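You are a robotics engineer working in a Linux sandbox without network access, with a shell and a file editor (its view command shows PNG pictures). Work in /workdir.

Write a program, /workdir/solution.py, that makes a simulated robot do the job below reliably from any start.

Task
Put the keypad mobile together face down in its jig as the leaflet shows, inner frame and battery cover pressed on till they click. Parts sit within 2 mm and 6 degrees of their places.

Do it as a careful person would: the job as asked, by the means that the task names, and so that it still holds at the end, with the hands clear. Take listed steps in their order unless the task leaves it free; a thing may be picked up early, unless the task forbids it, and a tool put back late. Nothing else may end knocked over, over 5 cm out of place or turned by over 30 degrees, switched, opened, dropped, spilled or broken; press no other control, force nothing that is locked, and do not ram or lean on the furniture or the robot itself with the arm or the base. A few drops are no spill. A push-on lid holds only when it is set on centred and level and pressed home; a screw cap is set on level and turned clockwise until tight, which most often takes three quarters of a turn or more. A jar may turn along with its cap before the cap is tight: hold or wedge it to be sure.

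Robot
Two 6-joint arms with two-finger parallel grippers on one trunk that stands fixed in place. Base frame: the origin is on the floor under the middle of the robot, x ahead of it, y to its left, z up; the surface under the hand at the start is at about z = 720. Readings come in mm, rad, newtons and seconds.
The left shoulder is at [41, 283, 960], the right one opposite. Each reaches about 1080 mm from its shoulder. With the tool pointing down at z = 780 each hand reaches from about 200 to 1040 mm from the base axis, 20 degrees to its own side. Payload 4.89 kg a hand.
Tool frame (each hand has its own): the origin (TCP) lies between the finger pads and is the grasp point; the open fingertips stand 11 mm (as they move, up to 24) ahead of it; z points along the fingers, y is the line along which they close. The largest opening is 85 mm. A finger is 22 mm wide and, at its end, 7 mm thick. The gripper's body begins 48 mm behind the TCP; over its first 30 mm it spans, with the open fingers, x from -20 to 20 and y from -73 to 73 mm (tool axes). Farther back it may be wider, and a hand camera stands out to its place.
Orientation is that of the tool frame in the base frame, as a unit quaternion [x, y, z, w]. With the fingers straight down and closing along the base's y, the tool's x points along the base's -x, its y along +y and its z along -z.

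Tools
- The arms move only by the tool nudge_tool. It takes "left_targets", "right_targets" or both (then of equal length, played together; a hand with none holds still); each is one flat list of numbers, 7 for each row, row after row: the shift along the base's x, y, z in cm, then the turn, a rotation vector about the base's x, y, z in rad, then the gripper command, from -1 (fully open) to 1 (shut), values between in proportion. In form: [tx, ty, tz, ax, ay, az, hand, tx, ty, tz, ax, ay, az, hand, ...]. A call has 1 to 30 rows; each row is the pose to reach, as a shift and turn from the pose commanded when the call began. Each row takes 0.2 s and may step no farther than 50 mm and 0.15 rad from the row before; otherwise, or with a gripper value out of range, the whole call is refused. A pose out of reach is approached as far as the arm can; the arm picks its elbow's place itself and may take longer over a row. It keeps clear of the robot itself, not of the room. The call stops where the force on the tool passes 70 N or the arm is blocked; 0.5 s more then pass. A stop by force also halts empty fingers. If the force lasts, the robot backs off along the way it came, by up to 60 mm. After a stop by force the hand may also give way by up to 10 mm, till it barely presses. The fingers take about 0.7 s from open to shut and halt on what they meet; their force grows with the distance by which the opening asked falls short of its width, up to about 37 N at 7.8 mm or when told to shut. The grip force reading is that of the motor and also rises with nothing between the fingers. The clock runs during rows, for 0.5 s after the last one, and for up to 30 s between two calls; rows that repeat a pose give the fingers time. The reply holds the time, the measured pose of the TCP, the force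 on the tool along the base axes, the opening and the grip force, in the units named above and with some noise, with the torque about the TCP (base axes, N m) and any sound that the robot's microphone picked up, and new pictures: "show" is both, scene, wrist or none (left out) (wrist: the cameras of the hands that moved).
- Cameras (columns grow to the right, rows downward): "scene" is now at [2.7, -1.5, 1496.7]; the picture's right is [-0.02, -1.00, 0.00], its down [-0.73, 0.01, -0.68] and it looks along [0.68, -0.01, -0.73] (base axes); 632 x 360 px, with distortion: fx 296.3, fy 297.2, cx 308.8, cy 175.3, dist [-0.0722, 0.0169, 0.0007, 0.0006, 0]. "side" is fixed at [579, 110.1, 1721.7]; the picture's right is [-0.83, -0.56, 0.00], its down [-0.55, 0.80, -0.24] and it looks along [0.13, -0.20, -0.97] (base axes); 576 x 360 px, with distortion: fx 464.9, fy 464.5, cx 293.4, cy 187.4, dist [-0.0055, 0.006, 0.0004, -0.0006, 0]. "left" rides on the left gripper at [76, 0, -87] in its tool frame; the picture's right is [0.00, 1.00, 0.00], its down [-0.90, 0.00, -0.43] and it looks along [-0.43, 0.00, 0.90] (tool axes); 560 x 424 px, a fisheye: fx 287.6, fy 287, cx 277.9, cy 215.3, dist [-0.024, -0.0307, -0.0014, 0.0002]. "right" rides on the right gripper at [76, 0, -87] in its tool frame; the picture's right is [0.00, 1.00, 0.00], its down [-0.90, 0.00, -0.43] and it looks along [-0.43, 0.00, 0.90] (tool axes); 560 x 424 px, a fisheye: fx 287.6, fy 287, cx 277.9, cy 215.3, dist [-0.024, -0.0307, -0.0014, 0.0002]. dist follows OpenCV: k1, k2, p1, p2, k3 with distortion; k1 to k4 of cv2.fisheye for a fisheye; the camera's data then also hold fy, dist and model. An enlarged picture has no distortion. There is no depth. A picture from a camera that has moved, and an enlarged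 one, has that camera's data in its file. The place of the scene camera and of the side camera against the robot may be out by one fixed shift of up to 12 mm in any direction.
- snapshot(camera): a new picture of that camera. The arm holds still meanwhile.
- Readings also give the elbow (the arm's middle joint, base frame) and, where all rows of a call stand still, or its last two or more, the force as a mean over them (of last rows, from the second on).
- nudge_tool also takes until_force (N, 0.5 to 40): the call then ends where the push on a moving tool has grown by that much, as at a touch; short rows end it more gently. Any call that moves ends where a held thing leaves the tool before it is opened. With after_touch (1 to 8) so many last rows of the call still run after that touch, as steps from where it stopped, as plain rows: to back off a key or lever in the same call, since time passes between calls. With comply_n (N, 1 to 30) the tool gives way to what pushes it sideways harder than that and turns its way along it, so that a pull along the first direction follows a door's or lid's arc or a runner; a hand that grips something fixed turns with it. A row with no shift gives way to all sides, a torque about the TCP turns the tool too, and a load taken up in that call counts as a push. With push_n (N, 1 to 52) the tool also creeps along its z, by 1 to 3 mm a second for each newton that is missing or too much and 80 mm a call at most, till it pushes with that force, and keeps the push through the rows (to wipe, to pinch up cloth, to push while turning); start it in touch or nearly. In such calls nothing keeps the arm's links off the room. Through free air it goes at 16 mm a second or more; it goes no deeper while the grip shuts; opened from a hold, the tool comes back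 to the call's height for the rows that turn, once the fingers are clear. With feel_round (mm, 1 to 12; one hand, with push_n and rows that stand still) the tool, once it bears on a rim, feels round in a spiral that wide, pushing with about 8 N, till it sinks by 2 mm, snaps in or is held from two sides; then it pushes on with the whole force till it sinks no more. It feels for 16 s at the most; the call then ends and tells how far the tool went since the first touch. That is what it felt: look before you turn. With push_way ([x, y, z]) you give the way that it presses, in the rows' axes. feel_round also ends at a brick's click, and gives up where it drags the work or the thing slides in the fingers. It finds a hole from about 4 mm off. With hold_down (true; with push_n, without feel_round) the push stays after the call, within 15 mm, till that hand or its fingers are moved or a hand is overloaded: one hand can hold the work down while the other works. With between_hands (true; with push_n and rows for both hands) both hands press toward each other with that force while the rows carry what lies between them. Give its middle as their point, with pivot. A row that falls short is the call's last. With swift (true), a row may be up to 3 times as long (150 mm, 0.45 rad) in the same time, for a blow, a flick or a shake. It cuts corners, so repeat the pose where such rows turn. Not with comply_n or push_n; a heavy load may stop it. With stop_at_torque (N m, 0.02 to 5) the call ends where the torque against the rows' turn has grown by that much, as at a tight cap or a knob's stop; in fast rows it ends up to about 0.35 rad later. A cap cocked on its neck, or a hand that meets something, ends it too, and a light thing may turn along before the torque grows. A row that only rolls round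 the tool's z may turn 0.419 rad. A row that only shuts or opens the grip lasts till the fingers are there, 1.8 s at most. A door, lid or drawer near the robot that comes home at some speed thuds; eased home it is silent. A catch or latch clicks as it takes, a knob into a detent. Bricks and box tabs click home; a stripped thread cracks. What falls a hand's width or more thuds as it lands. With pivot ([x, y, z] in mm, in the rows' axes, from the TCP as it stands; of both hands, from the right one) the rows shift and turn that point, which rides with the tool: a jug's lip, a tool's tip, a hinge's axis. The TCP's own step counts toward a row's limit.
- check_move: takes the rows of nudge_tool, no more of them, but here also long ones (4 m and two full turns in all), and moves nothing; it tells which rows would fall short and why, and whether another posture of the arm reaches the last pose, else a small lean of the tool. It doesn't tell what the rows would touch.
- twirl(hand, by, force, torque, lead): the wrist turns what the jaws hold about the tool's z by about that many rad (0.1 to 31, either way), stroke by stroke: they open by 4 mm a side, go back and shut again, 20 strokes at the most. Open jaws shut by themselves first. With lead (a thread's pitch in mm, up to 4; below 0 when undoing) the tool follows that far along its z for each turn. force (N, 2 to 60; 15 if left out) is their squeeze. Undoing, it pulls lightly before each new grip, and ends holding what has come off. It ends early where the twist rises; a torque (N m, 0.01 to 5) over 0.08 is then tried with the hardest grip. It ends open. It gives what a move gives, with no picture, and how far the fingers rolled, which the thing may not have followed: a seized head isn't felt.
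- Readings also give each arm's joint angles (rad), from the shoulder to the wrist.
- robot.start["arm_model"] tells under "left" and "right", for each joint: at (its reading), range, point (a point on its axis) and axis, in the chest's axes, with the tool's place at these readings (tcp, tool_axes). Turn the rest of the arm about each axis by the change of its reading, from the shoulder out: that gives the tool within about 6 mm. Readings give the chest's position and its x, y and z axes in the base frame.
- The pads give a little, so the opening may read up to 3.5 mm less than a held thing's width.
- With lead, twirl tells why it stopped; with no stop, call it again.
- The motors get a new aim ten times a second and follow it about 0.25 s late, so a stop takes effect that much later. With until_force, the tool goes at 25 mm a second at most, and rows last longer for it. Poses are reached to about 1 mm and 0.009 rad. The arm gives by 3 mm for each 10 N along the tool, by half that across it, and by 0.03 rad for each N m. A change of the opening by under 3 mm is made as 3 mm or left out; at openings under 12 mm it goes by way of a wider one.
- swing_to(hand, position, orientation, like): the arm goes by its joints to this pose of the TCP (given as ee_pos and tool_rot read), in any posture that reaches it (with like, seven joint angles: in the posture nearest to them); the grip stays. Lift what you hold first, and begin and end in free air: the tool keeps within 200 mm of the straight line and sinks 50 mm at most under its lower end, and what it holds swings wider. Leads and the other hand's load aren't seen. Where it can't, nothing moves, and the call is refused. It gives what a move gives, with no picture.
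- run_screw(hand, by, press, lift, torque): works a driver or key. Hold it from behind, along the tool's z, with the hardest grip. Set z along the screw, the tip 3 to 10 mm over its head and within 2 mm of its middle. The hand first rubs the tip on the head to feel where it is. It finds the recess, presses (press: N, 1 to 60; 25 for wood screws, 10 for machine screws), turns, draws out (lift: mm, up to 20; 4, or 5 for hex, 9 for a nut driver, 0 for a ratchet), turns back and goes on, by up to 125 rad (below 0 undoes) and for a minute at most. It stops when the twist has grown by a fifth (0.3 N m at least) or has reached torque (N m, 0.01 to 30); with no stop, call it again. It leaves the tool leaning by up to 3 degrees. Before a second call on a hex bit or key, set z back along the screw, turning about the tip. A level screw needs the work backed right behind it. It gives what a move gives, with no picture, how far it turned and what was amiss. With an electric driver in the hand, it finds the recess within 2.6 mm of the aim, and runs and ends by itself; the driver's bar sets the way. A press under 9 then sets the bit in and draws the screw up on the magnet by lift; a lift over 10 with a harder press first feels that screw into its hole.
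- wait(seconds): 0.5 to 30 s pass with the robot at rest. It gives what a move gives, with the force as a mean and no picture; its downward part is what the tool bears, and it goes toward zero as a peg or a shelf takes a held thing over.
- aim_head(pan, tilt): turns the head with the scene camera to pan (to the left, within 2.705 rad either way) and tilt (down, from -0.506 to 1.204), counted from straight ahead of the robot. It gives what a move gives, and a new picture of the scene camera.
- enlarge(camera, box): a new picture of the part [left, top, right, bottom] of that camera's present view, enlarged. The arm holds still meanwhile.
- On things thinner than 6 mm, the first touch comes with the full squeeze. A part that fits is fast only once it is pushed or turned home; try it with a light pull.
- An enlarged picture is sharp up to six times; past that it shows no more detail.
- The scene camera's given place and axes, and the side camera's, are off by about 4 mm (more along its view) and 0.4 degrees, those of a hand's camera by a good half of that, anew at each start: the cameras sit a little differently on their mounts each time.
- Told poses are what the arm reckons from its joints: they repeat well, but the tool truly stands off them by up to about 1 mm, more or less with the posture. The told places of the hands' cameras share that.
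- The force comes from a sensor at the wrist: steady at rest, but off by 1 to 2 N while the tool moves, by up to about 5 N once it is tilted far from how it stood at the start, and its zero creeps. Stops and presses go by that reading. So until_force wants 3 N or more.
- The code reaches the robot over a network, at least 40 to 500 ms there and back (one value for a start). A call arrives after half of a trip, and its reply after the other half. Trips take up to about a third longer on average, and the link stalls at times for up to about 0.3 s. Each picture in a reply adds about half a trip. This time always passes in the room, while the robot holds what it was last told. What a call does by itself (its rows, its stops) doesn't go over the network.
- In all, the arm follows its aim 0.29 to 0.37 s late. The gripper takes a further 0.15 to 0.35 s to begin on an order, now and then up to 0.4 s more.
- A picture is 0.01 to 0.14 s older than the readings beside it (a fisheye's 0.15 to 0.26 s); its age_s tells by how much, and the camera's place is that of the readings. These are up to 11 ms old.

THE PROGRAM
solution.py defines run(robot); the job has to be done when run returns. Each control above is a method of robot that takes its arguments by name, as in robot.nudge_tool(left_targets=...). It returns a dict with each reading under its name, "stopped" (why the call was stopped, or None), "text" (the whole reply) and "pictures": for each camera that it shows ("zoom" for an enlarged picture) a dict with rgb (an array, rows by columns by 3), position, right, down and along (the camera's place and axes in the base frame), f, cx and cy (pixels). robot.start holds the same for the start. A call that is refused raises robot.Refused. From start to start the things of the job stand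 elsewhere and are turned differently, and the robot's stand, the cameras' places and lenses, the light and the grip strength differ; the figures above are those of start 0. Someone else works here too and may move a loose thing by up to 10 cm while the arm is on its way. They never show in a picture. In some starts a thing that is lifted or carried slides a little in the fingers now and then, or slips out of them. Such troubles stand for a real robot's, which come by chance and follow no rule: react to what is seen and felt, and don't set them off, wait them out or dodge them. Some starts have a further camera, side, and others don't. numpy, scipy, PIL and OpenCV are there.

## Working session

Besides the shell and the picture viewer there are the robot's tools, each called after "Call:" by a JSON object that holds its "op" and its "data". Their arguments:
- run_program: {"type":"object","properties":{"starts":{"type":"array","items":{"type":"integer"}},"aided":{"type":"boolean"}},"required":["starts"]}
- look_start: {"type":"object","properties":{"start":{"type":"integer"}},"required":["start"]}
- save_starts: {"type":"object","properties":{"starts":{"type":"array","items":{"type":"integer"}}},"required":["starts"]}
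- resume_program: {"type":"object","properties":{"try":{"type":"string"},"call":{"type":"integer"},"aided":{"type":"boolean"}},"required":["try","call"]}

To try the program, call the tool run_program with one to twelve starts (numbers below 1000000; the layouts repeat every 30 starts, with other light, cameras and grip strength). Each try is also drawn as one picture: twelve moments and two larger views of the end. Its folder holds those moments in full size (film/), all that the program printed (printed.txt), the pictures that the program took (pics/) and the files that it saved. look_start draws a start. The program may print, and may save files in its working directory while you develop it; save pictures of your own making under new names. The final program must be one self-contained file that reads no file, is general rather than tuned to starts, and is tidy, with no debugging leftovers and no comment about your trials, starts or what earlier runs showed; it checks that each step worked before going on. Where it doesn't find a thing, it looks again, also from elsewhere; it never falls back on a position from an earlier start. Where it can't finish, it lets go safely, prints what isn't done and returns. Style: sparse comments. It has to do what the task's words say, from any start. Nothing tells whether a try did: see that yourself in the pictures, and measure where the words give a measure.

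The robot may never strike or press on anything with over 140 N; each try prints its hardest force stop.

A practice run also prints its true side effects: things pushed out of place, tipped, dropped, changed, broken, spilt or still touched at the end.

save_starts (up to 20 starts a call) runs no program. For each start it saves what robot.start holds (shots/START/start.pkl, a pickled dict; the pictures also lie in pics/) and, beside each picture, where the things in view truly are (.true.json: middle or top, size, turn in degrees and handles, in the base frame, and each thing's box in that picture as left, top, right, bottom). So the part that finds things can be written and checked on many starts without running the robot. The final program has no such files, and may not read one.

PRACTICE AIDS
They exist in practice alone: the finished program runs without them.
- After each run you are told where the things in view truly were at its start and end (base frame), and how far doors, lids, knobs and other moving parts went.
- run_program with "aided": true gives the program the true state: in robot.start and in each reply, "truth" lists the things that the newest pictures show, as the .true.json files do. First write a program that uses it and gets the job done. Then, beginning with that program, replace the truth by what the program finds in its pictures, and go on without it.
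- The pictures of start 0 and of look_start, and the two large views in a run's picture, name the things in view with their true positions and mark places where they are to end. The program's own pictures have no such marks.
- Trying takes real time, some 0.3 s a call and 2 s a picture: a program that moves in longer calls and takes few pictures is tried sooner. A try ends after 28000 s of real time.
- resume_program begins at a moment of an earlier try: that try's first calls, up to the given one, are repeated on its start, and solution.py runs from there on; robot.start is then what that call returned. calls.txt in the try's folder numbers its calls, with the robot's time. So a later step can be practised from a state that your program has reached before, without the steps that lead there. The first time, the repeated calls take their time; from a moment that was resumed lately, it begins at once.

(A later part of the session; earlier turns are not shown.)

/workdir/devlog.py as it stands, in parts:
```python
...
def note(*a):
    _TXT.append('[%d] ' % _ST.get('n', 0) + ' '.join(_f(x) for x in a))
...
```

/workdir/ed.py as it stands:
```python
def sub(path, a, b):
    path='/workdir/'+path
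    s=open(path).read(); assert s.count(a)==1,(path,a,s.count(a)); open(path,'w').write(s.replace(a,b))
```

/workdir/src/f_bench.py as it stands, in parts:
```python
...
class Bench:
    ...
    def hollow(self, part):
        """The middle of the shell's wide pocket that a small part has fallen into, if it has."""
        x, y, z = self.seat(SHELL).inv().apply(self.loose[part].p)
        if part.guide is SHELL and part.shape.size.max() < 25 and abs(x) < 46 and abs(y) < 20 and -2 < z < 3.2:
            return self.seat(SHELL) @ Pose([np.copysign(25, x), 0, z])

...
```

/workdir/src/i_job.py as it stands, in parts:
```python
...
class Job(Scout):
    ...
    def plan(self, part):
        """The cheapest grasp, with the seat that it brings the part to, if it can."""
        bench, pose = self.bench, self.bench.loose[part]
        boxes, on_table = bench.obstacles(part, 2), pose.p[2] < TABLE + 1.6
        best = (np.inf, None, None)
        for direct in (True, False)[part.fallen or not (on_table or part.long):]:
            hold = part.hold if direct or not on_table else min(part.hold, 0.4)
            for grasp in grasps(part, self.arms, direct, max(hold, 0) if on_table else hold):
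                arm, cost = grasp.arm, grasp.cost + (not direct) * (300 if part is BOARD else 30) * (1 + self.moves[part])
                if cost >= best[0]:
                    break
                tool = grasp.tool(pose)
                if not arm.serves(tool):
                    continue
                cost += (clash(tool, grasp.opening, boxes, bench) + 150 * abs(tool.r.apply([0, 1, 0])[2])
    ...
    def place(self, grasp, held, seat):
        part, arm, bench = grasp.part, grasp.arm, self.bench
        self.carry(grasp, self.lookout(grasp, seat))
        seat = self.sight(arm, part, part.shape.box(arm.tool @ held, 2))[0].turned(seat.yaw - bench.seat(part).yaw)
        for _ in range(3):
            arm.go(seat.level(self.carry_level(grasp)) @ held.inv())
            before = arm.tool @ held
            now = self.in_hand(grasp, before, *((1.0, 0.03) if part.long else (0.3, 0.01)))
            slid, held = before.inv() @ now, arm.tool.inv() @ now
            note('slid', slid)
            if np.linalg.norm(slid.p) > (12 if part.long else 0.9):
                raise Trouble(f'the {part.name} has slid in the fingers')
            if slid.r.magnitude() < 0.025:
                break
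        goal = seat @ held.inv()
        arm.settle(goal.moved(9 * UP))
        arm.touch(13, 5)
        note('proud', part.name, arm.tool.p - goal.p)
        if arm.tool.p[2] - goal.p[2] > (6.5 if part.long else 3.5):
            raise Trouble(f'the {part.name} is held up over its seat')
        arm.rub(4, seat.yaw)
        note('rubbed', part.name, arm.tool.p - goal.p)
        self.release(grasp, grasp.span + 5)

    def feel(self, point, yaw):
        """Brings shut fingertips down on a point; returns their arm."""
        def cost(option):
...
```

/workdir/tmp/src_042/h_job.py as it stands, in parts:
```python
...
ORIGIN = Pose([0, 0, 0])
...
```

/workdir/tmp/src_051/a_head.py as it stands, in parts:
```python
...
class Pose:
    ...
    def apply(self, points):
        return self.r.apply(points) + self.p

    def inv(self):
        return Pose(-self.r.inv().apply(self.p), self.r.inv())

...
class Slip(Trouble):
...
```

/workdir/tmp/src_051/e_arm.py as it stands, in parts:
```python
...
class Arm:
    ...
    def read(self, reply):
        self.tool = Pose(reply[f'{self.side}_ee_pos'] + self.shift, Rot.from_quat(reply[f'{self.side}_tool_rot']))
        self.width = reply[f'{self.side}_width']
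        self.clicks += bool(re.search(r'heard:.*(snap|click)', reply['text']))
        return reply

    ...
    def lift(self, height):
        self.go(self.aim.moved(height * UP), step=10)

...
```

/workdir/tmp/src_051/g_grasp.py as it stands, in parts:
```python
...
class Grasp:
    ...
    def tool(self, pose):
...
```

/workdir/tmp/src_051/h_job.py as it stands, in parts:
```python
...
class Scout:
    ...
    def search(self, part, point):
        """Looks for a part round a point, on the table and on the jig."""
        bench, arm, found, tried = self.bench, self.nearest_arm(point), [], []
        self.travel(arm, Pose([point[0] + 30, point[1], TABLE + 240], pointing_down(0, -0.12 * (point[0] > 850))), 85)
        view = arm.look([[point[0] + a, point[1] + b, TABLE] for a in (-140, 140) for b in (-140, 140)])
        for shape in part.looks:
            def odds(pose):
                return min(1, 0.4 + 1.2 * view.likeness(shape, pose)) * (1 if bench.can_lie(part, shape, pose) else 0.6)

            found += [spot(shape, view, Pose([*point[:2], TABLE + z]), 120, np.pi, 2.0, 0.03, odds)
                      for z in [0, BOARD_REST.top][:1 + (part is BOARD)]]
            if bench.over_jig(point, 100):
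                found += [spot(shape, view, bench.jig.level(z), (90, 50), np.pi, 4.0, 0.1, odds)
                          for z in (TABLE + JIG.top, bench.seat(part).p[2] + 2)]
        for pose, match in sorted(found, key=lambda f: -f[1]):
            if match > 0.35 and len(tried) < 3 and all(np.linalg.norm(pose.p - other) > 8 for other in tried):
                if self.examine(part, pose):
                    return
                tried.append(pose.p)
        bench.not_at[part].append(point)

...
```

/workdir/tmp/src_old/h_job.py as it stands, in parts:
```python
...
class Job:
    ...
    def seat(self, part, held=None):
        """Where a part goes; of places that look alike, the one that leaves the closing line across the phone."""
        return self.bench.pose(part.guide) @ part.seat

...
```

Call:
{"op": "resume_program", "data": {"try": "051_start35", "call": 251}}

```text
start 35: the program ran to its end; ended at 539 s after 1 calls; force stops 0; side effects: kp shell is still touched; kp board is still touched; picture: runs/058_start35/film.png
truly, at the start (base frame, mm): blue front shell middle [752.0, -8.0, 725.0], turned -93.0 degrees; red earpiece middle [610.0, -65.0, 722.0], turned 10.0 degrees; silver charging socket middle [624.0, 132.0, 722.0], turned -29.0 degrees; white display middle [586.0, -2.0, 722.0], turned -76.0 degrees; grey keypad middle [916.0, 95.0, 723.0], turned -156.0 degrees; green main board middle [935.0, -24.0, 730.0], turned -68.0 degrees; yellow torch lamp middle [880.0, -187.0, 723.0], turned 54.0 degrees; black phone camera middle [844.0, -224.0, 723.0], turned -79.0 degrees; orange ringer middle [632.0, -123.0, 723.0], turned 177.0 degrees; keypad mobile battery middle [815.0, -338.0, 723.0], turned 37.0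 degrees; grey inner frame middle [686.0, -258.0, 725.0], turned 34.0 degrees; blue battery cover middle [675.0, 90.0, 724.0], turned -90.0 degrees; brown mailer right front ear middle [637.0, 390.0, 721.0], turned to -0.0 degrees (shut 90.0, open 0.0); brown mailer right inner wall middle [722.0, 317.0, 721.0], turned to 0.0 degrees (shut 90.0, open 0.0); brown mailer right wall top middle [722.0, 349.0, 721.0], turned to 0.0 degrees (shut 90.0, open 0.0); brown mailer right outer wall middle [722.0, 382.0, 721.0], turned to -0.0 degrees (shut 90.0, open 0.0)
truly, at the end (base frame, mm): blue front shell middle [840.0, -80.0, 741.0], turned -90.0 degrees; silver charging socket middle [840.0, -135.0, 741.0], turned -90.0 degrees; white display middle [840.0, -55.0, 741.0], turned -90.0 degrees; grey keypad middle [840.0, -103.0, 740.0], turned -90.0 degrees; green main board middle [840.0, -80.0, 745.0], turned -90.0 degrees; yellow torch lamp middle [880.0, -187.0, 723.0], turned 54.0 degrees; black phone camera middle [844.0, -224.0, 723.0], turned -79.0 degrees; gold vibration motor middle [994.0, -118.0, 723.0], turned 80.0 degrees; orange ringer middle [632.0, -123.0, 723.0], turned 177.0 degrees; keypad mobile battery middle [815.0, -338.0, 723.0], turned 37.0 degrees; grey inner frame middle [686.0, -258.0, 725.0], turned 34.0 degrees; blue battery cover middle [675.0, 90.0, 724.0], turned -90.0 degrees; main board rest middle [935.0, -24.0, 724.0], turned -68.0 degrees; keypad mobile leaflet middle [1123.0, -21.0, 853.0], turned -90.0 degrees; return label middle [873.0, 255.0, 795.0], turned -90.0 degrees; label feeder middle [916.0, 255.0, 757.0], turned -90.0 degrees
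truly, parts that move: brown mailer right front ear turns from 90 (shut) to 0 (open) degrees: -0 at the start, -0 to -0 on the way, -0 at the end; brown mailer right inner wall turns from 90 (shut) to 0 (open) degrees: 0 at the start, 0 to 0 on the way, 0 at the end; brown mailer right wall top turns from 90 (shut) to 0 (open) degrees: 0 at the start, 0 to 0 on the way, 0 at the end; brown mailer right outer wall turns from 90 (shut) to 0 (open) degrees: -0 at the start, -0 to -0 on the way, -0 at the end
time_s: 538.5
left_ee_pos: [840.4, -77.4, 764.5]
left_tool_rot: [-0.694, 0.695, -0.138, -0.129]
left_wrist_force: [-0.8, -0.2, 4.7]
left_mean force: [-1.34, -0.02, 4.85]
left_wrist_torque: [0.01, -0.15, -0.02]
left_width: 43.9
left_finger_force: 18.1
left_joint angles: [0.33, 1.22, 0.0, 0.693, 2.054, 1.215, 1.925]
left_elbow: [435.0, 284.1, 1106.0]
right_ee_pos: [379.2, -519.8, 999.3]
right_tool_rot: [-0.003, 1.0, 0.0, 0.0]
right_wrist_force: [0.0, 0.5, -0.2]
right_mean force: [0.43, 0.33, -0.02]
right_wrist_torque: [-0.07, 0.0, 0.03]
right_width: 85.1
right_finger_force: 0.0
right_joint angle
real 1s cpu 1s
```

```bash
cd /workdir && python - <<'E'
from ed import sub
sub('src/i_job.py',"""        note('rubbed', part.name, arm.tool.p - goal.p)
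""","""        note('rubbed', part.name, arm.tool.p - goal.p)
        # Fingers that open while they bear down would drag the shell along.
        arm.lift(1)
        note('eased', arm.tool.p - goal.p)
""")
sub('src/i_job.py',"hold = part.hold if direct or not on_table else min(part.hold, 0.4)","hold = part.hold if direct or not (on_table or bench.hollow(part)) else min(part.hold, 0.4)")
sub('src/h_job.py',"""        for pose, match in sorted(found, key=lambda f: -f[1]):
            if match > 0.35""","""        for pose, match in sorted(found, key=lambda f: np.linalg.norm((f[0].p - point)[:2]) / 600 - f[1]):
            if match > 0.35""")
E
cat > tmp/drop.py <<'E'
# practice only: lets parts fall on the way
_rng = np.random.default_rng()
_DROP = {}
P_DROP = 0.6
_rows = Arm.rows
def _rows2(self, poses, **options):
    g = self.grasp
    who = [f.name for f in _tb.extract_stack()]
    if g and 'recover' not in who and 'carry' in who and 'place' in who and not options:
        job = _DROP['job']
        if g.part not in _DROP:
            d = np.linalg.norm((self.aim.p - job.bench.seat(g.part).p)[:2])
            _DROP[g.part] = _rng.uniform(0, 1)**1.5 * d + 12 if _rng.random() < P_DROP else -1
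        near = [k for k, q in enumerate(poses) if np.linalg.norm(((q @ g.tool(ORIGIN).inv()).p - job.bench.seat(g.part).p)[:2]) < _DROP[g.part]]
        if near and np.linalg.norm((poses[-1].p - self.aim.p)[:2]) > 5:
            k = near[0]; _DROP[g.part] = -1
            flat = []
            poses = poses[:k + 2]
            opened = float(np.clip(1 - 2 * (g.span + 6) / 85, -1, 1))
            for i, pose in enumerate(poses):
                flat += [*(pose.p - self.aim.p) / 10, *(pose.r * self.aim.r.inv()).as_rotvec(), opened if i >= k else self.command]
            self.read(self.robot.nudge_tool(**{f'{self.side}_targets': [float(v) for v in flat]}))
            self.aim, self.command = self.tool, opened
            note('FORCED DROP', g.part.name, job.bench.jig.inv().apply(self.tool.p))
            raise Slip(f'the {g.part.name} was dropped (test)')
    return _rows(self, poses, **options)
Arm.rows = _rows2
_fp = Job.fit_part
def _fp2(self, part):
    _DROP['job'] = self
    return _fp(self, part)
Job.fit_part = _fp2
E
./mk.sh tmp/drop.py
```

```text
(no output)
```

Call:
{"op": "run_program", "data": {"starts": [60,61,62,63,64,65,66,67,68,69]}}

```text
start 60: the program ran to its end; ended at 1458 s after 675 calls; force stops 0; side effects: none; picture: runs/059_start60/film.png
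truly, at the start (base frame, mm): blue front shell middle [709.0, -133.0, 725.0], turned 4.0 degrees; red earpiece middle [814.0, 245.0, 722.0], turned -19.0 degrees; silver charging socket middle [533.0, -44.0, 722.0], turned -48.0 degrees; white display middle [928.0, 146.0, 722.0], turned 146.0 degrees; grey keypad middle [911.0, 249.0, 723.0], turned 83.0 degrees; green main board middle [888.0, 41.0, 730.0], turned -82.0 degrees; yellow torch lamp middle [612.0, -190.0, 723.0], turned 129.0 degrees; orange ringer middle [827.0, -126.0, 723.0], turned 133.0 degrees; keypad mobile battery middle [787.0, -278.0, 723.0], turned 12.0 degrees; grey inner frame middle [671.0, 188.0, 725.0], turned 8.0 degrees; blue battery cover middle [661.0, 314.0, 724.0], turned -168.0 degrees; return label middle [823.0, 355.0, 795.0], turned -90.0 degrees; brown mailer right inner wall middle [672.0, 417.0, 721.0], turned to 0.0 degrees (shut 90.0, open 0.0); brown mailer right wall top middle [672.0, 449.0, 721.0], turned to 0.0 degrees (shut 90.0, open 0.0); brown mailer right front ear middle [587.0, 490.0, 721.0], turned to -0.0 degrees (shut 90.0, open 0.0); brown mailer right outer wall middle [672.0, 482.0, 721.0], turned to -0.0 degrees (shut 90.0, open 0.0)
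truly, at the end (base frame, mm): blue front shell middle [790.0, 19.0, 741.0], turned -90.0 degrees; red earpiece middle [790.0, 73.0, 740.0], turned 89.0 degrees; silver charging socket middle [790.0, -36.0, 740.0], turned -90.0 degrees; white display middle [790.0, 44.0, 740.0], turned -90.0 degrees; grey keypad middle [790.0, -4.0, 740.0], turned -90.0 degrees; green main board middle [790.0, 19.0, 745.0], turned -90.0 degrees; yellow torch lamp middle [790.0, 74.0, 751.0], turned 90.0 degrees; orange ringer middle [790.0, 41.0, 751.0], turned -90.0 degrees; keypad mobile battery middle [790.0, -13.0, 751.0], turned -91.0 degrees; grey inner frame middle [790.0, 19.0, 745.0], turned -90.0 degrees; blue battery cover middle [790.0, 19.0, 752.0], turned -90.0 degrees; brown mailer right front ear middle [587.0, 490.0, 721.0], turned to -0.0 degrees (shut 90.0, open 0.0); brown mailer front wall middle [586.0, 610.0, 721.0], turned to 0.0 degrees (shut 90.0, open 0.0); brown mailer right outer wall middle [672.0, 482.0, 721.0], turned to -0.0 degrees (shut 90.0, open 0.0); brown mailer left front ear middle [587.0, 730.0, 721.0], turned to -0.0 degrees (shut 90.0, open 0.0); brown mailer right wall top middle [672.0, 449.0, 721.0], turned to 0.0 degrees (shut 90.0, open 0.0)
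truly, parts that move: brown mailer right inner wall turns from 90 (shut) to 0 (open) degrees: 0 at the start, 0 to 0 on the way, 0 at the end; brown mailer right wall top turns from 90 (shut) to 0 (open) degrees: 0 at the start, 0 to 0 on the way, 0 at the end; brown mailer right front ear turns from 90 (shut) to 0 (open) degrees: -0 at the start, -0 to -0 on the way, -0 at the end; brown mailer right outer wall turns from 90 (shut) to 0 (open) degrees: -0 at the start, -0 to -0 on the way, -0 at the end; brown mailer right lid wing turns from 90 (shut) to 0 (open) degrees: 0 at the start, 0 to 0 on the way, 0 at the end; brown mailer front wall turns from 90 (shut) to 0 (open) degrees: 0 at the start, 0 to 0 on the way, 0 at the end; brown mailer left front ear turns from 90 (shut) to 0 (open) degrees: -0 at the start, -0 to -0 on the way, -0 at the end; brown mailer right back ear turns from 90 (shut) to 0 (open) degrees: 0 at the start, 0 to 0 on the way, 0 at the end
Trying again, as the charging socket was dropped (test).
Trying again, as the keypad was dropped (test).
Trying again, as the vibration motor was dropped (test).
Trying again, as the torch lamp was dropped (test).
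Trying again, as the battery cover was dropped (test).
The mobile is assembled.
real 2080s cpu 214s

start 61: the program ran to its end; ended at 1531 s after 672 calls; force stops 0; side effects: none; picture: runs/059_start61/film.png
truly, at the start (base frame, mm): blue front shell middle [693.0, -237.0, 725.0], turned -161.0 degrees; red earpiece middle [638.0, 27.0, 722.0], turned 41.0 degrees; silver charging socket middle [832.0, 88.0, 722.0], turned -64.0 degrees; white display middle [733.0, 18.0, 722.0], turned 144.0 degrees; grey keypad middle [913.0, 78.0, 723.0], turned 36.0 degrees; green main board middle [909.0, -84.0, 730.0], turned -79.0 degrees; yellow torch lamp middle [751.0, -328.0, 723.0], turned 57.0 degrees; black phone camera middle [693.0, -97.0, 723.0], turned 68.0 degrees; gold vibration motor middle [881.0, -323.0, 723.0], turned -23.0 degrees; orange ringer middle [637.0, -73.0, 723.0], turned -70.0 degrees; keypad mobile battery middle [870.0, -201.0, 723.0], turned -106.0 degrees; grey inner frame middle [560.0, -108.0, 725.0], turned -93.0 degrees; blue battery cover middle [723.0, 167.0, 724.0], turned 167.0 degrees; return label middle [823.0, 255.0, 795.0], turned -90.0 degrees; brown mailer right inner wall middle [672.0, 317.0, 721.0], turned to 0.0 degrees (shut 90.0, open 0.0); brown mailer right wall top middle [672.0, 349.0, 721.0], turned to 0.0 degrees (shut 90.0, open 0.0)
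truly, at the end (base frame, mm): blue front shell middle [790.0, -80.0, 741.0], turned -90.0 degrees; red earpiece middle [790.0, -26.0, 740.0], turned 90.0 degrees; silver charging socket middle [789.0, -135.0, 740.0], turned -90.0 degrees; white display middle [790.0, -55.0, 740.0], turned -90.0 degrees; grey keypad middle [789.0, -103.0, 740.0], turned -90.0 degrees; green main board middle [789.0, -80.0, 745.0], turned -90.0 degrees; yellow torch lamp middle [790.0, -26.0, 751.0], turned 90.0 degrees; black phone camera middle [790.0, -40.0, 751.0], turned -179.0 degrees; gold vibration motor middle [789.0, -77.0, 751.0], turned -30.0 degrees; orange ringer middle [789.0, -58.0, 751.0], turned -90.0 degrees; keypad mobile battery middle [789.0, -112.0, 751.0], turned -90.0 degrees; grey inner frame middle [790.0, -80.0, 745.0], turned -90.0 degrees; blue battery cover middle [790.0, -80.0, 752.0], turned -90.0 degrees; brown mailer front wall middle [586.0, 510.0, 721.0], turned to 0.0 degrees (shut 90.0, open 0.0); brown mailer left front ear middle [587.0, 630.0, 721.0], turned to -0.0 degrees (shut 90.0, open 0.0); brown mailer right front ear middle [587.0, 390.0, 721.0], turned to -0.0 degrees (shut 90.0, open 0.0)
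truly, parts that move: brown mailer right inner wall turns from 90 (shut) to 0 (open) degrees: 0 at the start, 0 to 0 on the way, 0 at the end; brown mailer right wall top turns from 90 (shut) to 0 (open) degrees: 0 at the start, 0 to 0 on the way, 0 at the end; brown mailer right lid wing turns from 90 (shut) to 0 (open) degrees: 0 at the start, 0 to 0 on the way, 0 at the end; brown mailer front wall turns from 90 (shut) to 0 (open) degrees: 0 at the start, 0 to 0 on the way, 0 at the end; brown mailer left front ear turns from 90 (shut) to 0 (open) degrees: -0 at the start, -0 to -0 on the way, -0 at the end; brown mailer right front ear turns from 90 (shut) to 0 (open) degrees: -0 at the start, -0 to -0 on the way, -0 at the end
Trying again, as the front shell was dropped (test).
Trying again, as the display was dropped (test).
Trying again, as the main board was dropped (test).
Trying again, as the fingers missed the main board.
Trying again, as the vibration motor was dropped (test).
Trying again, as the ringer was dropped (test).
Trying again, as the battery was dropped (test).
The mobile is assembled.
real 2125s cpu 250s

start 62: the program ran to its end; ended at 2929 s after 1151 calls; force stops 0; side effects: none; picture: runs/059_start62/film.png
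truly, at the start (base frame, mm): blue front shell middle [747.0, -59.0, 725.0], turned 31.0 degrees; red earpiece middle [942.0, 190.0, 722.0], turned -142.0 degrees; silver charging socket middle [645.0, 174.0, 722.0], turned -68.0 degrees; white display middle [818.0, 121.0, 722.0], turned 126.0 degrees; grey keypad middle [943.0, 329.0, 723.0], turned -33.0 degrees; green main board middle [1010.0, 84.0, 730.0], turned -95.0 degrees; yellow torch lamp middle [830.0, 243.0, 723.0], turned 52.0 degrees; black phone camera middle [713.0, 24.0, 723.0], turned -6.0 degrees; gold vibration motor middle [766.0, 219.0, 723.0], turned 23.0 degrees; orange ringer middle [990.0, 176.0, 723.0], turned -100.0 degrees; keypad mobile battery middle [733.0, 96.0, 723.0], turned -71.0 degrees; grey inner frame middle [771.0, 341.0, 725.0], turned -88.0 degrees; blue battery cover middle [636.0, 272.0, 724.0], turned -85.0 degrees; brown mailer right front ear middle [687.0, 590.0, 721.0], turned to -0.0 degrees (shut 90.0, open 0.0); brown mailer right inner wall middle [772.0, 517.0, 721.0], turned to 0.0 degrees (shut 90.0, open 0.0); brown mailer right wall top middle [772.0, 549.0, 721.0], turned to 0.0 degrees (shut 90.0, open 0.0)
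truly, at the end (base frame, mm): blue front shell middle [890.0, 120.0, 741.0], turned -90.0 degrees; red earpiece middle [890.0, 174.0, 740.0], turned 92.0 degrees; silver charging socket middle [890.0, 65.0, 740.0], turned -90.0 degrees; white display middle [890.0, 146.0, 740.0], turned -90.0 degrees; grey keypad middle [890.0, 98.0, 740.0], turned -90.0 degrees; green main board middle [890.0, 120.0, 745.0], turned -90.0 degrees; yellow torch lamp middle [890.0, 175.0, 751.0], turned 90.0 degrees; black phone camera middle [890.0, 161.0, 751.0], turned -1.0 degrees; gold vibration motor middle [890.0, 124.0, 751.0], turned -102.0 degrees; orange ringer middle [890.0, 143.0, 751.0], turned 90.0 degrees; keypad mobile battery middle [890.0, 89.0, 751.0], turned -90.0 degrees; grey inner frame middle [890.0, 120.0, 745.0], turned -90.0 degrees; blue battery cover middle [890.0, 120.0, 752.0], turned -90.0 degrees; brown mailer right front ear middle [687.0, 590.0, 721.0], turned to -0.0 degrees (shut 90.0, open 0.0)
truly, parts that move: brown mailer right front ear turns from 90 (shut) to 0 (open) degrees: -0 at the start, -0 to -0 on the way, -0 at the end; brown mailer right inner wall turns from 90 (shut) to 0 (open) degrees: 0 at the start, 0 to 0 on the way, 0 at the end; brown mailer right wall top turns from 90 (shut) to 0 (open) degrees: 0 at the start, 0 to 0 on the way, 0 at the end
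Trying again, as the front shell was dropped (test).
Trying again, as the front shell slipped out of the fingers.
Trying again, as the display was dropped (test).
Trying again, as the keypad was dropped (test).
Trying again, as the main board slipped out of the fingers.
Trying again, as the main board was dropped (test).
Trying again, as the inner frame was dropped (test).
Trying again, as the fingers missed the inner frame.
Trying again, as the fingers missed the inner frame.
Trying again, as the fingers are held up beside the inner frame.
Trying again, as the vibration motor was dropped (test).
Trying again, as the torch lamp was dropped (test).
Trying again, as the fingers are held up beside the torch lamp.
Trying again, as the ringer was dropped (test).
Trying again, as the battery was dropped (test).
The mobile is assembled.
real 3458s cpu 567s

start 63: the program ran to its end; ended at 1444 s after 697 calls; force stops 0; side effects: none; picture: runs/059_start63/film.png
truly, at the start (base frame, mm): blue front shell middle [773.0, 81.0, 725.0], turned -110.0 degrees; red earpiece middle [906.0, -92.0, 722.0], turned 13.0 degrees; silver charging socket middle [960.0, 182.0, 722.0], turned -84.0 degrees; white display middle [763.0, -35.0, 722.0], turned -142.0 degrees; grey keypad middle [769.0, 225.0, 723.0], turned 103.0 degrees; green main board middle [916.0, 70.0, 730.0], turned -77.0 degrees; yellow torch lamp middle [915.0, -53.0, 723.0], turned -108.0 degrees; black phone camera middle [726.0, -177.0, 723.0], turned -7.0 degrees; gold vibration motor middle [752.0, -126.0, 723.0], turned -28.0 degrees; orange ringer middle [811.0, -226.0, 723.0], turned -158.0 degrees; keypad mobile battery middle [977.0, -260.0, 723.0], turned 45.0 degrees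; grey inner frame middle [626.0, -107.0, 725.0], turned 4.0 degrees; blue battery cover middle [648.0, 30.0, 724.0], turned 65.0 degrees; return label middle [873.0, 305.0, 795.0], turned -90.0 degrees; brown mailer right inner wall middle [722.0, 367.0, 721.0], turned to 0.0 degrees (shut 90.0, open 0.0); brown mailer right wall top middle [722.0, 399.0, 721.0], turned to 0.0 degrees (shut 90.0, open 0.0)
truly, at the end (base frame, mm): blue front shell middle [840.0, -30.0, 741.0], turned -90.0 degrees; red earpiece middle [841.0, 24.0, 740.0], turned 90.0 degrees; silver charging socket middle [840.0, -84.0, 740.0], turned 90.0 degrees; white display middle [840.0, -5.0, 740.0], turned -90.0 degrees; grey keypad middle [840.0, -53.0, 740.0], turned -90.0 degrees; green main board middle [840.0, -30.0, 745.0], turned -90.0 degrees; yellow torch lamp middle [840.0, 25.0, 751.0], turned 90.0 degrees; black phone camera middle [840.0, 10.0, 751.0], turned 90.0 degrees; gold vibration motor middle [840.0, -26.0, 751.0], turned 61.0 degrees; orange ringer middle [840.0, -8.0, 751.0], turned -90.0 degrees; keypad mobile battery middle [840.0, -62.0, 751.0], turned -90.0 degrees; grey inner frame middle [840.0, -30.0, 745.0], turned -90.0 degrees; blue battery cover middle [840.0, -30.0, 752.0], turned -90.0 degrees; brown mailer front wall middle [636.0, 560.0, 721.0], turned to 0.0 degrees (shut 90.0, open 0.0); brown mailer right front ear middle [637.0, 440.0, 721.0], turned to -0.0 degrees (shut 90.0, open 0.0); brown mailer left front ear middle [637.0, 680.0, 721.0], turned to -0.0 degrees (shut 90.0, open 0.0)
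truly, parts that move: brown mailer right inner wall turns from 90 (shut) to 0 (open) degrees: 0 at the start, 0 to 0 on the way, 0 at the end; brown mailer right wall top turns from 90 (shut) to 0 (open) degrees: 0 at the start, 0 to 0 on the way, 0 at the end; brown mailer front wall turns from 90 (shut) to 0 (open) degrees: 0 at the start, 0 to 0 on the way, 0 at the end; brown mailer right front ear turns from 90 (shut) to 0 (open) degrees: -0 at the start, -0 to -0 on the way, -0 at the end; brown mailer left front ear turns from 90 (shut) to 0 (open) degrees: -0 at the start, -0 to -0 on the way, -0 at the end; brown mailer right lid wing turns from 90 (shut) to 0 (open) degrees: 0 at the start, 0 to 0 on the way, 0 at the end
Trying again, as the front shell was dropped (test).
Trying again, as the charging socket was dropped (test).
Trying again, as the keypad slipped out of the fingers.
Trying again, as the inner frame was dropped (test).
Trying again, as the torch lamp was dropped (test).
Trying again, as the battery cover was dropped (test).
The mobile is assembled.
real 2014s cpu 216s

start 64: the program ran to its end; ended at 2058 s after 862 calls; force stops 0; side effects: none; picture: runs/059_start64/film.png
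truly, at the start (base frame, mm): blue front shell middle [691.0, 56.0, 725.0], turned -122.0 degrees; red earpiece middle [742.0, -69.0, 722.0], turned 152.0 degrees; silver charging socket middle [600.0, -61.0, 722.0], turned 74.0 degrees; white display middle [789.0, 208.0, 722.0], turned 70.0 degrees; grey keypad middle [938.0, 223.0, 723.0], turned -87.0 degrees; green main board middle [962.0, 119.0, 730.0], turned -102.0 degrees; yellow torch lamp middle [825.0, -83.0, 723.0], turned -113.0 degrees; black phone camera middle [868.0, 182.0, 723.0], turned -21.0 degrees; gold vibration motor middle [868.0, -110.0, 723.0], turned -29.0 degrees; orange ringer middle [749.0, -142.0, 723.0], turned -131.0 degrees; keypad mobile battery middle [822.0, -133.0, 723.0], turned 91.0 degrees; grey inner frame middle [962.0, -71.0, 725.0], turned 112.0 degrees; blue battery cover middle [671.0, 244.0, 724.0], turned -116.0 degrees; return label middle [873.0, 405.0, 795.0], turned -90.0 degrees; brown mailer right inner wall middle [722.0, 467.0, 721.0], turned to 0.0 degrees (shut 90.0, open 0.0); brown mailer right wall top middle [722.0, 499.0, 721.0], turned to 0.0 degrees (shut 90.0, open 0.0)
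truly, at the end (base frame, mm): blue front shell middle [840.0, 70.0, 741.0], turned -90.0 degrees; red earpiece middle [840.0, 123.0, 740.0], turned -89.0 degrees; silver charging socket middle [841.0, 15.0, 740.0], turned -89.0 degrees; white display middle [840.0, 95.0, 740.0], turned -89.0 degrees; grey keypad middle [840.0, 47.0, 740.0], turned -90.0 degrees; green main board middle [840.0, 70.0, 745.0], turned -89.0 degrees; yellow torch lamp middle [840.0, 124.0, 751.0], turned -90.0 degrees; black phone camera middle [840.0, 109.0, 751.0], turned 1.0 degrees; gold vibration motor middle [840.0, 73.0, 751.0], turned 5.0 degrees; orange ringer middle [807.0, 31.0, 743.0], turned -95.0 degrees; keypad mobile battery middle [822.0, -133.0, 723.0], turned 91.0 degrees; grey inner frame middle [840.0, 70.0, 745.0], turned -90.0 degrees; blue battery cover middle [671.0, 244.0, 724.0], turned -116.0 degrees; brown mailer right front ear middle [637.0, 540.0, 721.0], turned to -0.0 degrees (shut 90.0, open 0.0); brown mailer front wall middle [636.0, 660.0, 721.0], turned to 0.0 degrees (shut 90.0, open 0.0); brown mailer right outer wall middle [722.0, 532.0, 721.0], turned to -0.0 degrees (shut 90.0, open 0.0)
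truly, parts that move: brown mailer right inner wall turns from 90 (shut) to 0 (open) degrees: 0 at the start, 0 to 0 on the way, 0 at the end; brown mailer right wall top turns from 90 (shut) to 0 (open) degrees: 0 at the start, 0 to 0 on the way, 0 at the end; brown mailer right front ear turns from 90 (shut) to 0 (open) degrees: -0 at the start, -0 to -0 on the way, -0 at the end; brown mailer front wall turns from 90 (shut) to 0 (open) degrees: 0 at the start, 0 to 0 on the way, 0 at the end; brown mailer right outer wall turns from 90 (shut) to 0 (open) degrees: -0 at the start, -0 to -0 on the way, -0 at the end
Trying again, as the earpiece was dropped (test).
Trying again, as the charging socket was dropped (test).
Trying again, as the display was dropped (test).
Trying again, as the keypad was dropped (test).
Trying again, as the inner frame is not where it was.
Trying again, as the inner frame was dropped (test).
Trying again, as the inner frame is not where it was.
Trying again, as the vibration motor was dropped (test).
Trying again, as the ringer was dropped (test).
Trying again, as the fingers missed the ringer.
Trying again, as the ringer is not where it was.
Stopped, as the ringer is not to be seen. Not fitted: ringer, battery, battery cover
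real 2747s cpu 493s

start 65: the program ran to its end; ended at 1712 s after 708 calls; force stops 0; side effects: none; picture: runs/059_start65/film.png
truly, at the start (base frame, mm): blue front shell middle [752.0, -8.0, 725.0], turned -93.0 degrees; red earpiece middle [610.0, -65.0, 722.0], turned 10.0 degrees; silver charging socket middle [624.0, 132.0, 722.0], turned -29.0 degrees; white display middle [586.0, -2.0, 722.0], turned -76.0 degrees; grey keypad middle [916.0, 95.0, 723.0], turned -156.0 degrees; green main board middle [935.0, -24.0, 730.0], turned -68.0 degrees; yellow torch lamp middle [880.0, -187.0, 723.0], turned 54.0 degrees; black phone camera middle [844.0, -224.0, 723.0], turned -79.0 degrees; gold vibration motor middle [994.0, -118.0, 723.0], turned 80.0 degrees; orange ringer middle [632.0, -123.0, 723.0], turned 177.0 degrees; keypad mobile battery middle [815.0, -338.0, 723.0], turned 37.0 degrees; grey inner frame middle [686.0, -258.0, 725.0], turned 34.0 degrees; blue battery cover middle [675.0, 90.0, 724.0], turned -90.0 degrees; brown mailer right inner wall middle [722.0, 317.0, 721.0], turned to 0.0 degrees (shut 90.0, open 0.0); brown mailer right wall top middle [722.0, 349.0, 721.0], turned to 0.0 degrees (shut 90.0, open 0.0); return label middle [873.0, 255.0, 795.0], turned -90.0 degrees
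truly, at the end (base frame, mm): blue front shell middle [840.0, -80.0, 741.0], turned -90.0 degrees; red earpiece middle [841.0, -25.0, 740.0], turned -90.0 degrees; silver charging socket middle [841.0, -134.0, 740.0], turned 90.0 degrees; white display middle [841.0, -55.0, 740.0], turned -90.0 degrees; grey keypad middle [840.0, -102.0, 740.0], turned -90.0 degrees; green main board middle [910.0, -49.0, 726.0], turned -70.0 degrees; yellow torch lamp middle [880.0, -187.0, 723.0], turned 54.0 degrees; black phone camera middle [844.0, -224.0, 723.0], turned -79.0 degrees; gold vibration motor middle [994.0, -118.0, 723.0], turned 80.0 degrees; orange ringer middle [632.0, -123.0, 723.0], turned 177.0 degrees; keypad mobile battery middle [815.0, -338.0, 723.0], turned 37.0 degrees; grey inner frame middle [686.0, -258.0, 725.0], turned 34.0 degrees; blue battery cover middle [676.0, 90.0, 724.0], turned -90.0 degrees; brown mailer front wall middle [636.0, 510.0, 721.0], turned to 0.0 degrees (shut 90.0, open 0.0); brown mailer left front ear middle [637.0, 630.0, 721.0], turned to -0.0 degrees (shut 90.0, open 0.0); brown mailer right front ear middle [637.0, 390.0, 721.0], turned to -0.0 degrees (shut 90.0, open 0.0)
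truly, parts that move: brown mailer right inner wall turns from 90 (shut) to 0 (open) degrees: 0 at the start, 0 to 0 on the way, 0 at the end; brown mailer right wall top turns from 90 (shut) to 0 (open) degrees: 0 at the start, 0 to 0 on the way, 0 at the end; brown mailer right front ear turns from 90 (shut) to 0 (open) degrees: -0 at the start, -0 to -0 on the way, -0 at the end; brown mailer front wall turns from 90 (shut) to 0 (open) degrees: 0 at the start, 0 to 0 on the way, 0 at the end; brown mailer left front ear turns from 90 (shut) to 0 (open) degrees: -0 at the start, -0 to -0 on the way, -0 at the end
Trying again, as the front shell was dropped (test).
Trying again, as the earpiece slipped out of the fingers.
Trying again, as the charging socket was dropped (test).
Trying again, as the display was dropped (test).
Trying again, as the main board was dropped (test).
Trying again, as the fingers are held up beside the main board.
Trying again, as the fingers are held up beside the main board.
Trying again, as the fingers are held up beside the main board.
Trying again, as the fingers are held up beside the main board.
Trying again, as the fingers are held up beside the main board.
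Trying again, as the fingers are held up beside the main board.
Trying again, as the fingers are held up beside the main board.
Trying again, as the fingers are held up beside the main board.
Trying again, as the fingers are held up beside the main board.
Trying again, as the fingers are held up beside the main board.
Trying again, as the main board is not where it was.
Trying again, as the fingers are held up beside the main board.
Trying again, as the fingers are held up beside the main board.
Trying again, as the fingers are held up beside the main board.
Trying again, as the main board is not where it was.
Trying again, as the fingers are held up beside the main board.
Stopped, as the main board could not be fitted. Not fitted: main board, inner frame, camera, vibration motor, torch lamp, ringer, battery, battery cover
real 2315s cpu 379s

start 66: the program ran to its end; ended at 1291 s after 505 calls; force stops 0; side effects: kp board is still touched; picture: runs/059_start66/film.png
truly, at the start (base frame, mm): blue front shell middle [639.0, 115.0, 725.0], turned -105.0 degrees; red earpiece middle [551.0, -68.0, 722.0], turned 140.0 degrees; silver charging socket middle [493.0, 184.0, 722.0], turned -170.0 degrees; white display middle [761.0, 221.0, 722.0], turned 103.0 degrees; grey keypad middle [630.0, -30.0, 723.0], turned -111.0 degrees; green main board middle [835.0, 90.0, 730.0], turned -90.0 degrees; yellow torch lamp middle [881.0, 165.0, 723.0], turned -114.0 degrees; black phone camera middle [871.0, -162.0, 723.0], turned 149.0 degrees; gold vibration motor middle [810.0, -173.0, 723.0], turned -151.0 degrees; orange ringer middle [582.0, -129.0, 723.0], turned 11.0 degrees; keypad mobile battery middle [753.0, -147.0, 723.0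], turned -15.0 degrees; grey inner frame middle [653.0, -161.0, 725.0], turned -87.0 degrees; blue battery cover middle [672.0, 274.0, 724.0], turned 102.0 degrees; return label middle [773.0, 405.0, 795.0], turned -90.0 degrees; brown mailer right inner wall middle [622.0, 467.0, 721.0], turned to 0.0 degrees (shut 90.0, open 0.0); label feeder middle [816.0, 405.0, 757.0], turned -90.0 degrees
truly, at the end (base frame, mm): blue front shell middle [740.0, 70.0, 741.0], turned -90.0 degrees; red earpiece middle [739.0, 124.0, 740.0], turned -90.0 degrees; silver charging socket middle [739.0, 16.0, 740.0], turned 90.0 degrees; white display middle [739.0, 95.0, 740.0], turned -90.0 degrees; grey keypad middle [739.0, 47.0, 740.0], turned -90.0 degrees; green main board middle [379.0, -454.0, 994.0], turned 180.0 degrees; yellow torch lamp middle [881.0, 165.0, 723.0], turned -114.0 degrees; black phone camera middle [871.0, -162.0, 723.0], turned 149.0 degrees; gold vibration motor middle [810.0, -173.0, 723.0], turned -151.0 degrees; orange ringer middle [582.0, -129.0, 723.0], turned 11.0 degrees; keypad mobile battery middle [753.0, -147.0, 723.0], turned -15.0 degrees; grey inner frame middle [653.0, -161.0, 725.0], turned -87.0 degrees; blue battery cover middle [672.0, 274.0, 724.0], turned 102.0 degrees; brown mailer right front ear middle [537.0, 540.0, 721.0], turned to -0.0 degrees (shut 90.0, open 0.0); brown mailer front wall middle [536.0, 660.0, 721.0], turned to 0.0 degrees (shut 90.0, open 0.0); brown mailer right outer wall middle [622.0, 532.0, 721.0], turned to -0.0 degrees (shut 90.0, open 0.0)
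truly, parts that move: brown mailer right inner wall turns from 90 (shut) to 0 (open) degrees: 0 at the start, 0 to 0 on the way, 0 at the end; brown mailer right front ear turns from 90 (shut) to 0 (open) degrees: -0 at the start, -0 to -0 on the way, -0 at the end; brown mailer front wall turns from 90 (shut) to 0 (open) degrees: 0 at the start, 0 to 0 on the way, 0 at the end; brown mailer right outer wall turns from 90 (shut) to 0 (open) degrees: -0 at the start, -0 to -0 on the way, -0 at the end; brown mailer right wall top turns from 90 (shut) to 0 (open) degrees: 0 at the start, 0 to 0 on the way, 0 at the end
Trying again, as the charging socket was dropped (test).
Trying again, as the display was dropped (test).
Trying again, as the keypad slipped out of the fingers.
Trying again, as the main board was dropped (test).
Trying again, as the fingers are held up beside the main board.
Trying again, as the fingers are held up beside the main board.
Trying again, as the fingers are held up beside the main board.
Trying again, as the fingers are held up beside the main board.
Stopped, as the main board is not to be seen. Not fitted: main board, inner frame, camera, vibration motor, torch lamp, ringer, battery, battery cover
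real 2050s cpu 439s

start 67: the program ran to its end; ended at 1227 s after 442 calls; force stops 0; side effects: none; picture: runs/059_start67/film.png
truly, at the start (base frame, mm): blue front shell middle [768.0, 8.0, 725.0], turned -8.0 degrees; red earpiece middle [924.0, 132.0, 722.0], turned -38.0 degrees; silver charging socket middle [769.0, -133.0, 722.0], turned 173.0 degrees; white display middle [830.0, 234.0, 722.0], turned 139.0 degrees; grey keypad middle [987.0, 182.0, 723.0], turned 101.0 degrees; green main board middle [996.0, -15.0, 730.0], turned -92.0 degrees; yellow torch lamp middle [815.0, -153.0, 723.0], turned 169.0 degrees; black phone camera middle [962.0, -111.0, 723.0], turned -18.0 degrees; gold vibration motor middle [955.0, -275.0, 723.0], turned -108.0 degrees; orange ringer middle [872.0, -226.0, 723.0], turned 98.0 degrees; keypad mobile battery middle [947.0, -201.0, 723.0], turned 146.0 degrees; grey inner frame middle [672.0, -170.0, 725.0], turned 39.0 degrees; blue battery cover middle [734.0, 180.0, 724.0], turned -88.0 degrees; brown mailer right front ear middle [687.0, 440.0, 721.0], turned to -0.0 degrees (shut 90.0, open 0.0); brown mailer right inner wall middle [772.0, 367.0, 721.0], turned to 0.0 degrees (shut 90.0, open 0.0); brown mailer right wall top middle [772.0, 399.0, 721.0], turned to 0.0 degrees (shut 90.0, open 0.0)
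truly, at the end (base frame, mm): blue front shell middle [890.0, -30.0, 741.0], turned -90.0 degrees; red earpiece middle [891.0, 23.0, 740.0], turned 90.0 degrees; silver charging socket middle [889.0, -61.0, 738.0], turned 112.0 degrees; white display middle [830.0, 234.0, 722.0], turned 139.0 degrees; grey keypad middle [987.0, 182.0, 723.0], turned 101.0 degrees; green main board middle [996.0, -15.0, 730.0], turned -92.0 degrees; yellow torch lamp middle [815.0, -153.0, 723.0], turned 169.0 degrees; black phone camera middle [962.0, -111.0, 723.0], turned -18.0 degrees; gold vibration motor middle [955.0, -275.0, 723.0], turned -108.0 degrees; orange ringer middle [872.0, -226.0, 723.0], turned 98.0 degrees; keypad mobile battery middle [947.0, -201.0, 723.0], turned 146.0 degrees; grey inner frame middle [672.0, -170.0, 725.0], turned 39.0 degrees; blue battery cover middle [734.0, 180.0, 724.0], turned -88.0 degrees; brown mailer front wall middle [686.0, 560.0, 721.0], turned to 0.0 degrees (shut 90.0, open 0.0); brown mailer right front ear middle [687.0, 440.0, 721.0], turned to -0.0 degrees (shut 90.0, open 0.0); brown mailer left front ear middle [687.0, 680.0, 721.0], turned to -0.0 degrees (shut 90.0, open 0.0)
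truly, parts that move: brown mailer right front ear turns from 90 (shut) to 0 (open) degrees: -0 at the start, -0 to -0 on the way, -0 at the end; brown mailer right inner wall turns from 90 (shut) to 0 (open) degrees: 0 at the start, 0 to 0 on the way, 0 at the end; brown mailer right wall top turns from 90 (shut) to 0 (open) degrees: 0 at the start, 0 to 0 on the way, 0 at the end; brown mailer front wall turns from 90 (shut) to 0 (open) degrees: 0 at the start, 0 to 0 on the way, 0 at the end; brown mailer left front ear turns from 90 (shut) to 0 (open) degrees: -0 at the start, -0 to -0 on the way, -0 at the end; brown mailer right lid wing turns from 90 (shut) to 0 (open) degrees: 0 at the start, 0 to 0 on the way, 0 at the end; brown mailer right back ear turns from 90 (shut) to 0 (open) degrees: 0 at the start, 0 to 0 on the way, 0 at the end
Trying again, as the earpiece was dropped (test).
Trying again, as the charging socket was dropped (test).
Trying again, as something stands in the way to the charging socket.
Trying again, as something stands in the way to the charging socket.
Trying again, as something stands in the way to the charging socket.
Trying again, as something stands in the way to the charging socket.
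Trying again, as something stands in the way to the charging socket.
Trying again, as something stands in the way to the charging socket.
Trying again, as something stands in the way to the charging socket.
Trying again, as something stands in the way to the charging socket.
Trying again, as something stands in the way to the charging socket.
Trying again, as something stands in the way to the charging socket.
Trying again, as something stands in the way to the charging socket.
Trying again, as something stands in the way to the charging socket.
Trying again, as something stands in the way to the charging socket.
Trying again, as something stands in the way to the charging socket.
Trying again, as something stands in the way to the charging socket.
Trying again, as something stands in the way to the charging socket.
Trying again, as something stands in the way to the charging socket.
Trying again, as something stands in the way to the charging socket.
Trying again, as something stands in the way to the charging socket.
Trying again, as something stands in the way to the charging socket.
Trying again, as something stands in the way to the charging socket.
Trying again, as something stands in the way to the charging socket.
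Trying again, as something stands in the way to the charging socket.
Stopped, as the charging socket could not be fitted. Not fitted: charging socket, display, keypad, main board, inner frame, camera, vibration motor, torch lamp, ringer, battery, battery cover
real 2071s cpu 469s

start 68: the program ran to its end; ended at 2750 s after 1038 calls; force stops 0; side effects: none; picture: runs/059_start68/film.png
truly, at the start (base frame, mm): blue front shell middle [761.0, 57.0, 725.0], turned -90.0 degrees; red earpiece middle [921.0, -201.0, 722.0], turned -23.0 degrees; silver charging socket middle [678.0, -87.0, 722.0], turned -79.0 degrees; white display middle [967.0, 168.0, 722.0], turned -176.0 degrees; grey keypad middle [889.0, 154.0, 723.0], turned 95.0 degrees; green main board middle [935.0, -10.0, 730.0], turned -90.0 degrees; yellow torch lamp middle [736.0, -49.0, 723.0], turned -1.0 degrees; black phone camera middle [775.0, -39.0, 723.0], turned -137.0 degrees; gold vibration motor middle [698.0, -41.0, 723.0], turned 41.0 degrees; orange ringer middle [853.0, -182.0, 723.0], turned 103.0 degrees; keypad mobile battery middle [981.0, 84.0, 723.0], turned 173.0 degrees; grey inner frame middle [655.0, -169.0, 725.0], turned -178.0 degrees; blue battery cover middle [668.0, 224.0, 724.0], turned 167.0 degrees; brown mailer right inner wall middle [722.0, 367.0, 721.0], turned to 0.0 degrees (shut 90.0, open 0.0); return label middle [873.0, 305.0, 795.0], turned -90.0 degrees; brown mailer right wall top middle [722.0, 399.0, 721.0], turned to 0.0 degrees (shut 90.0, open 0.0)
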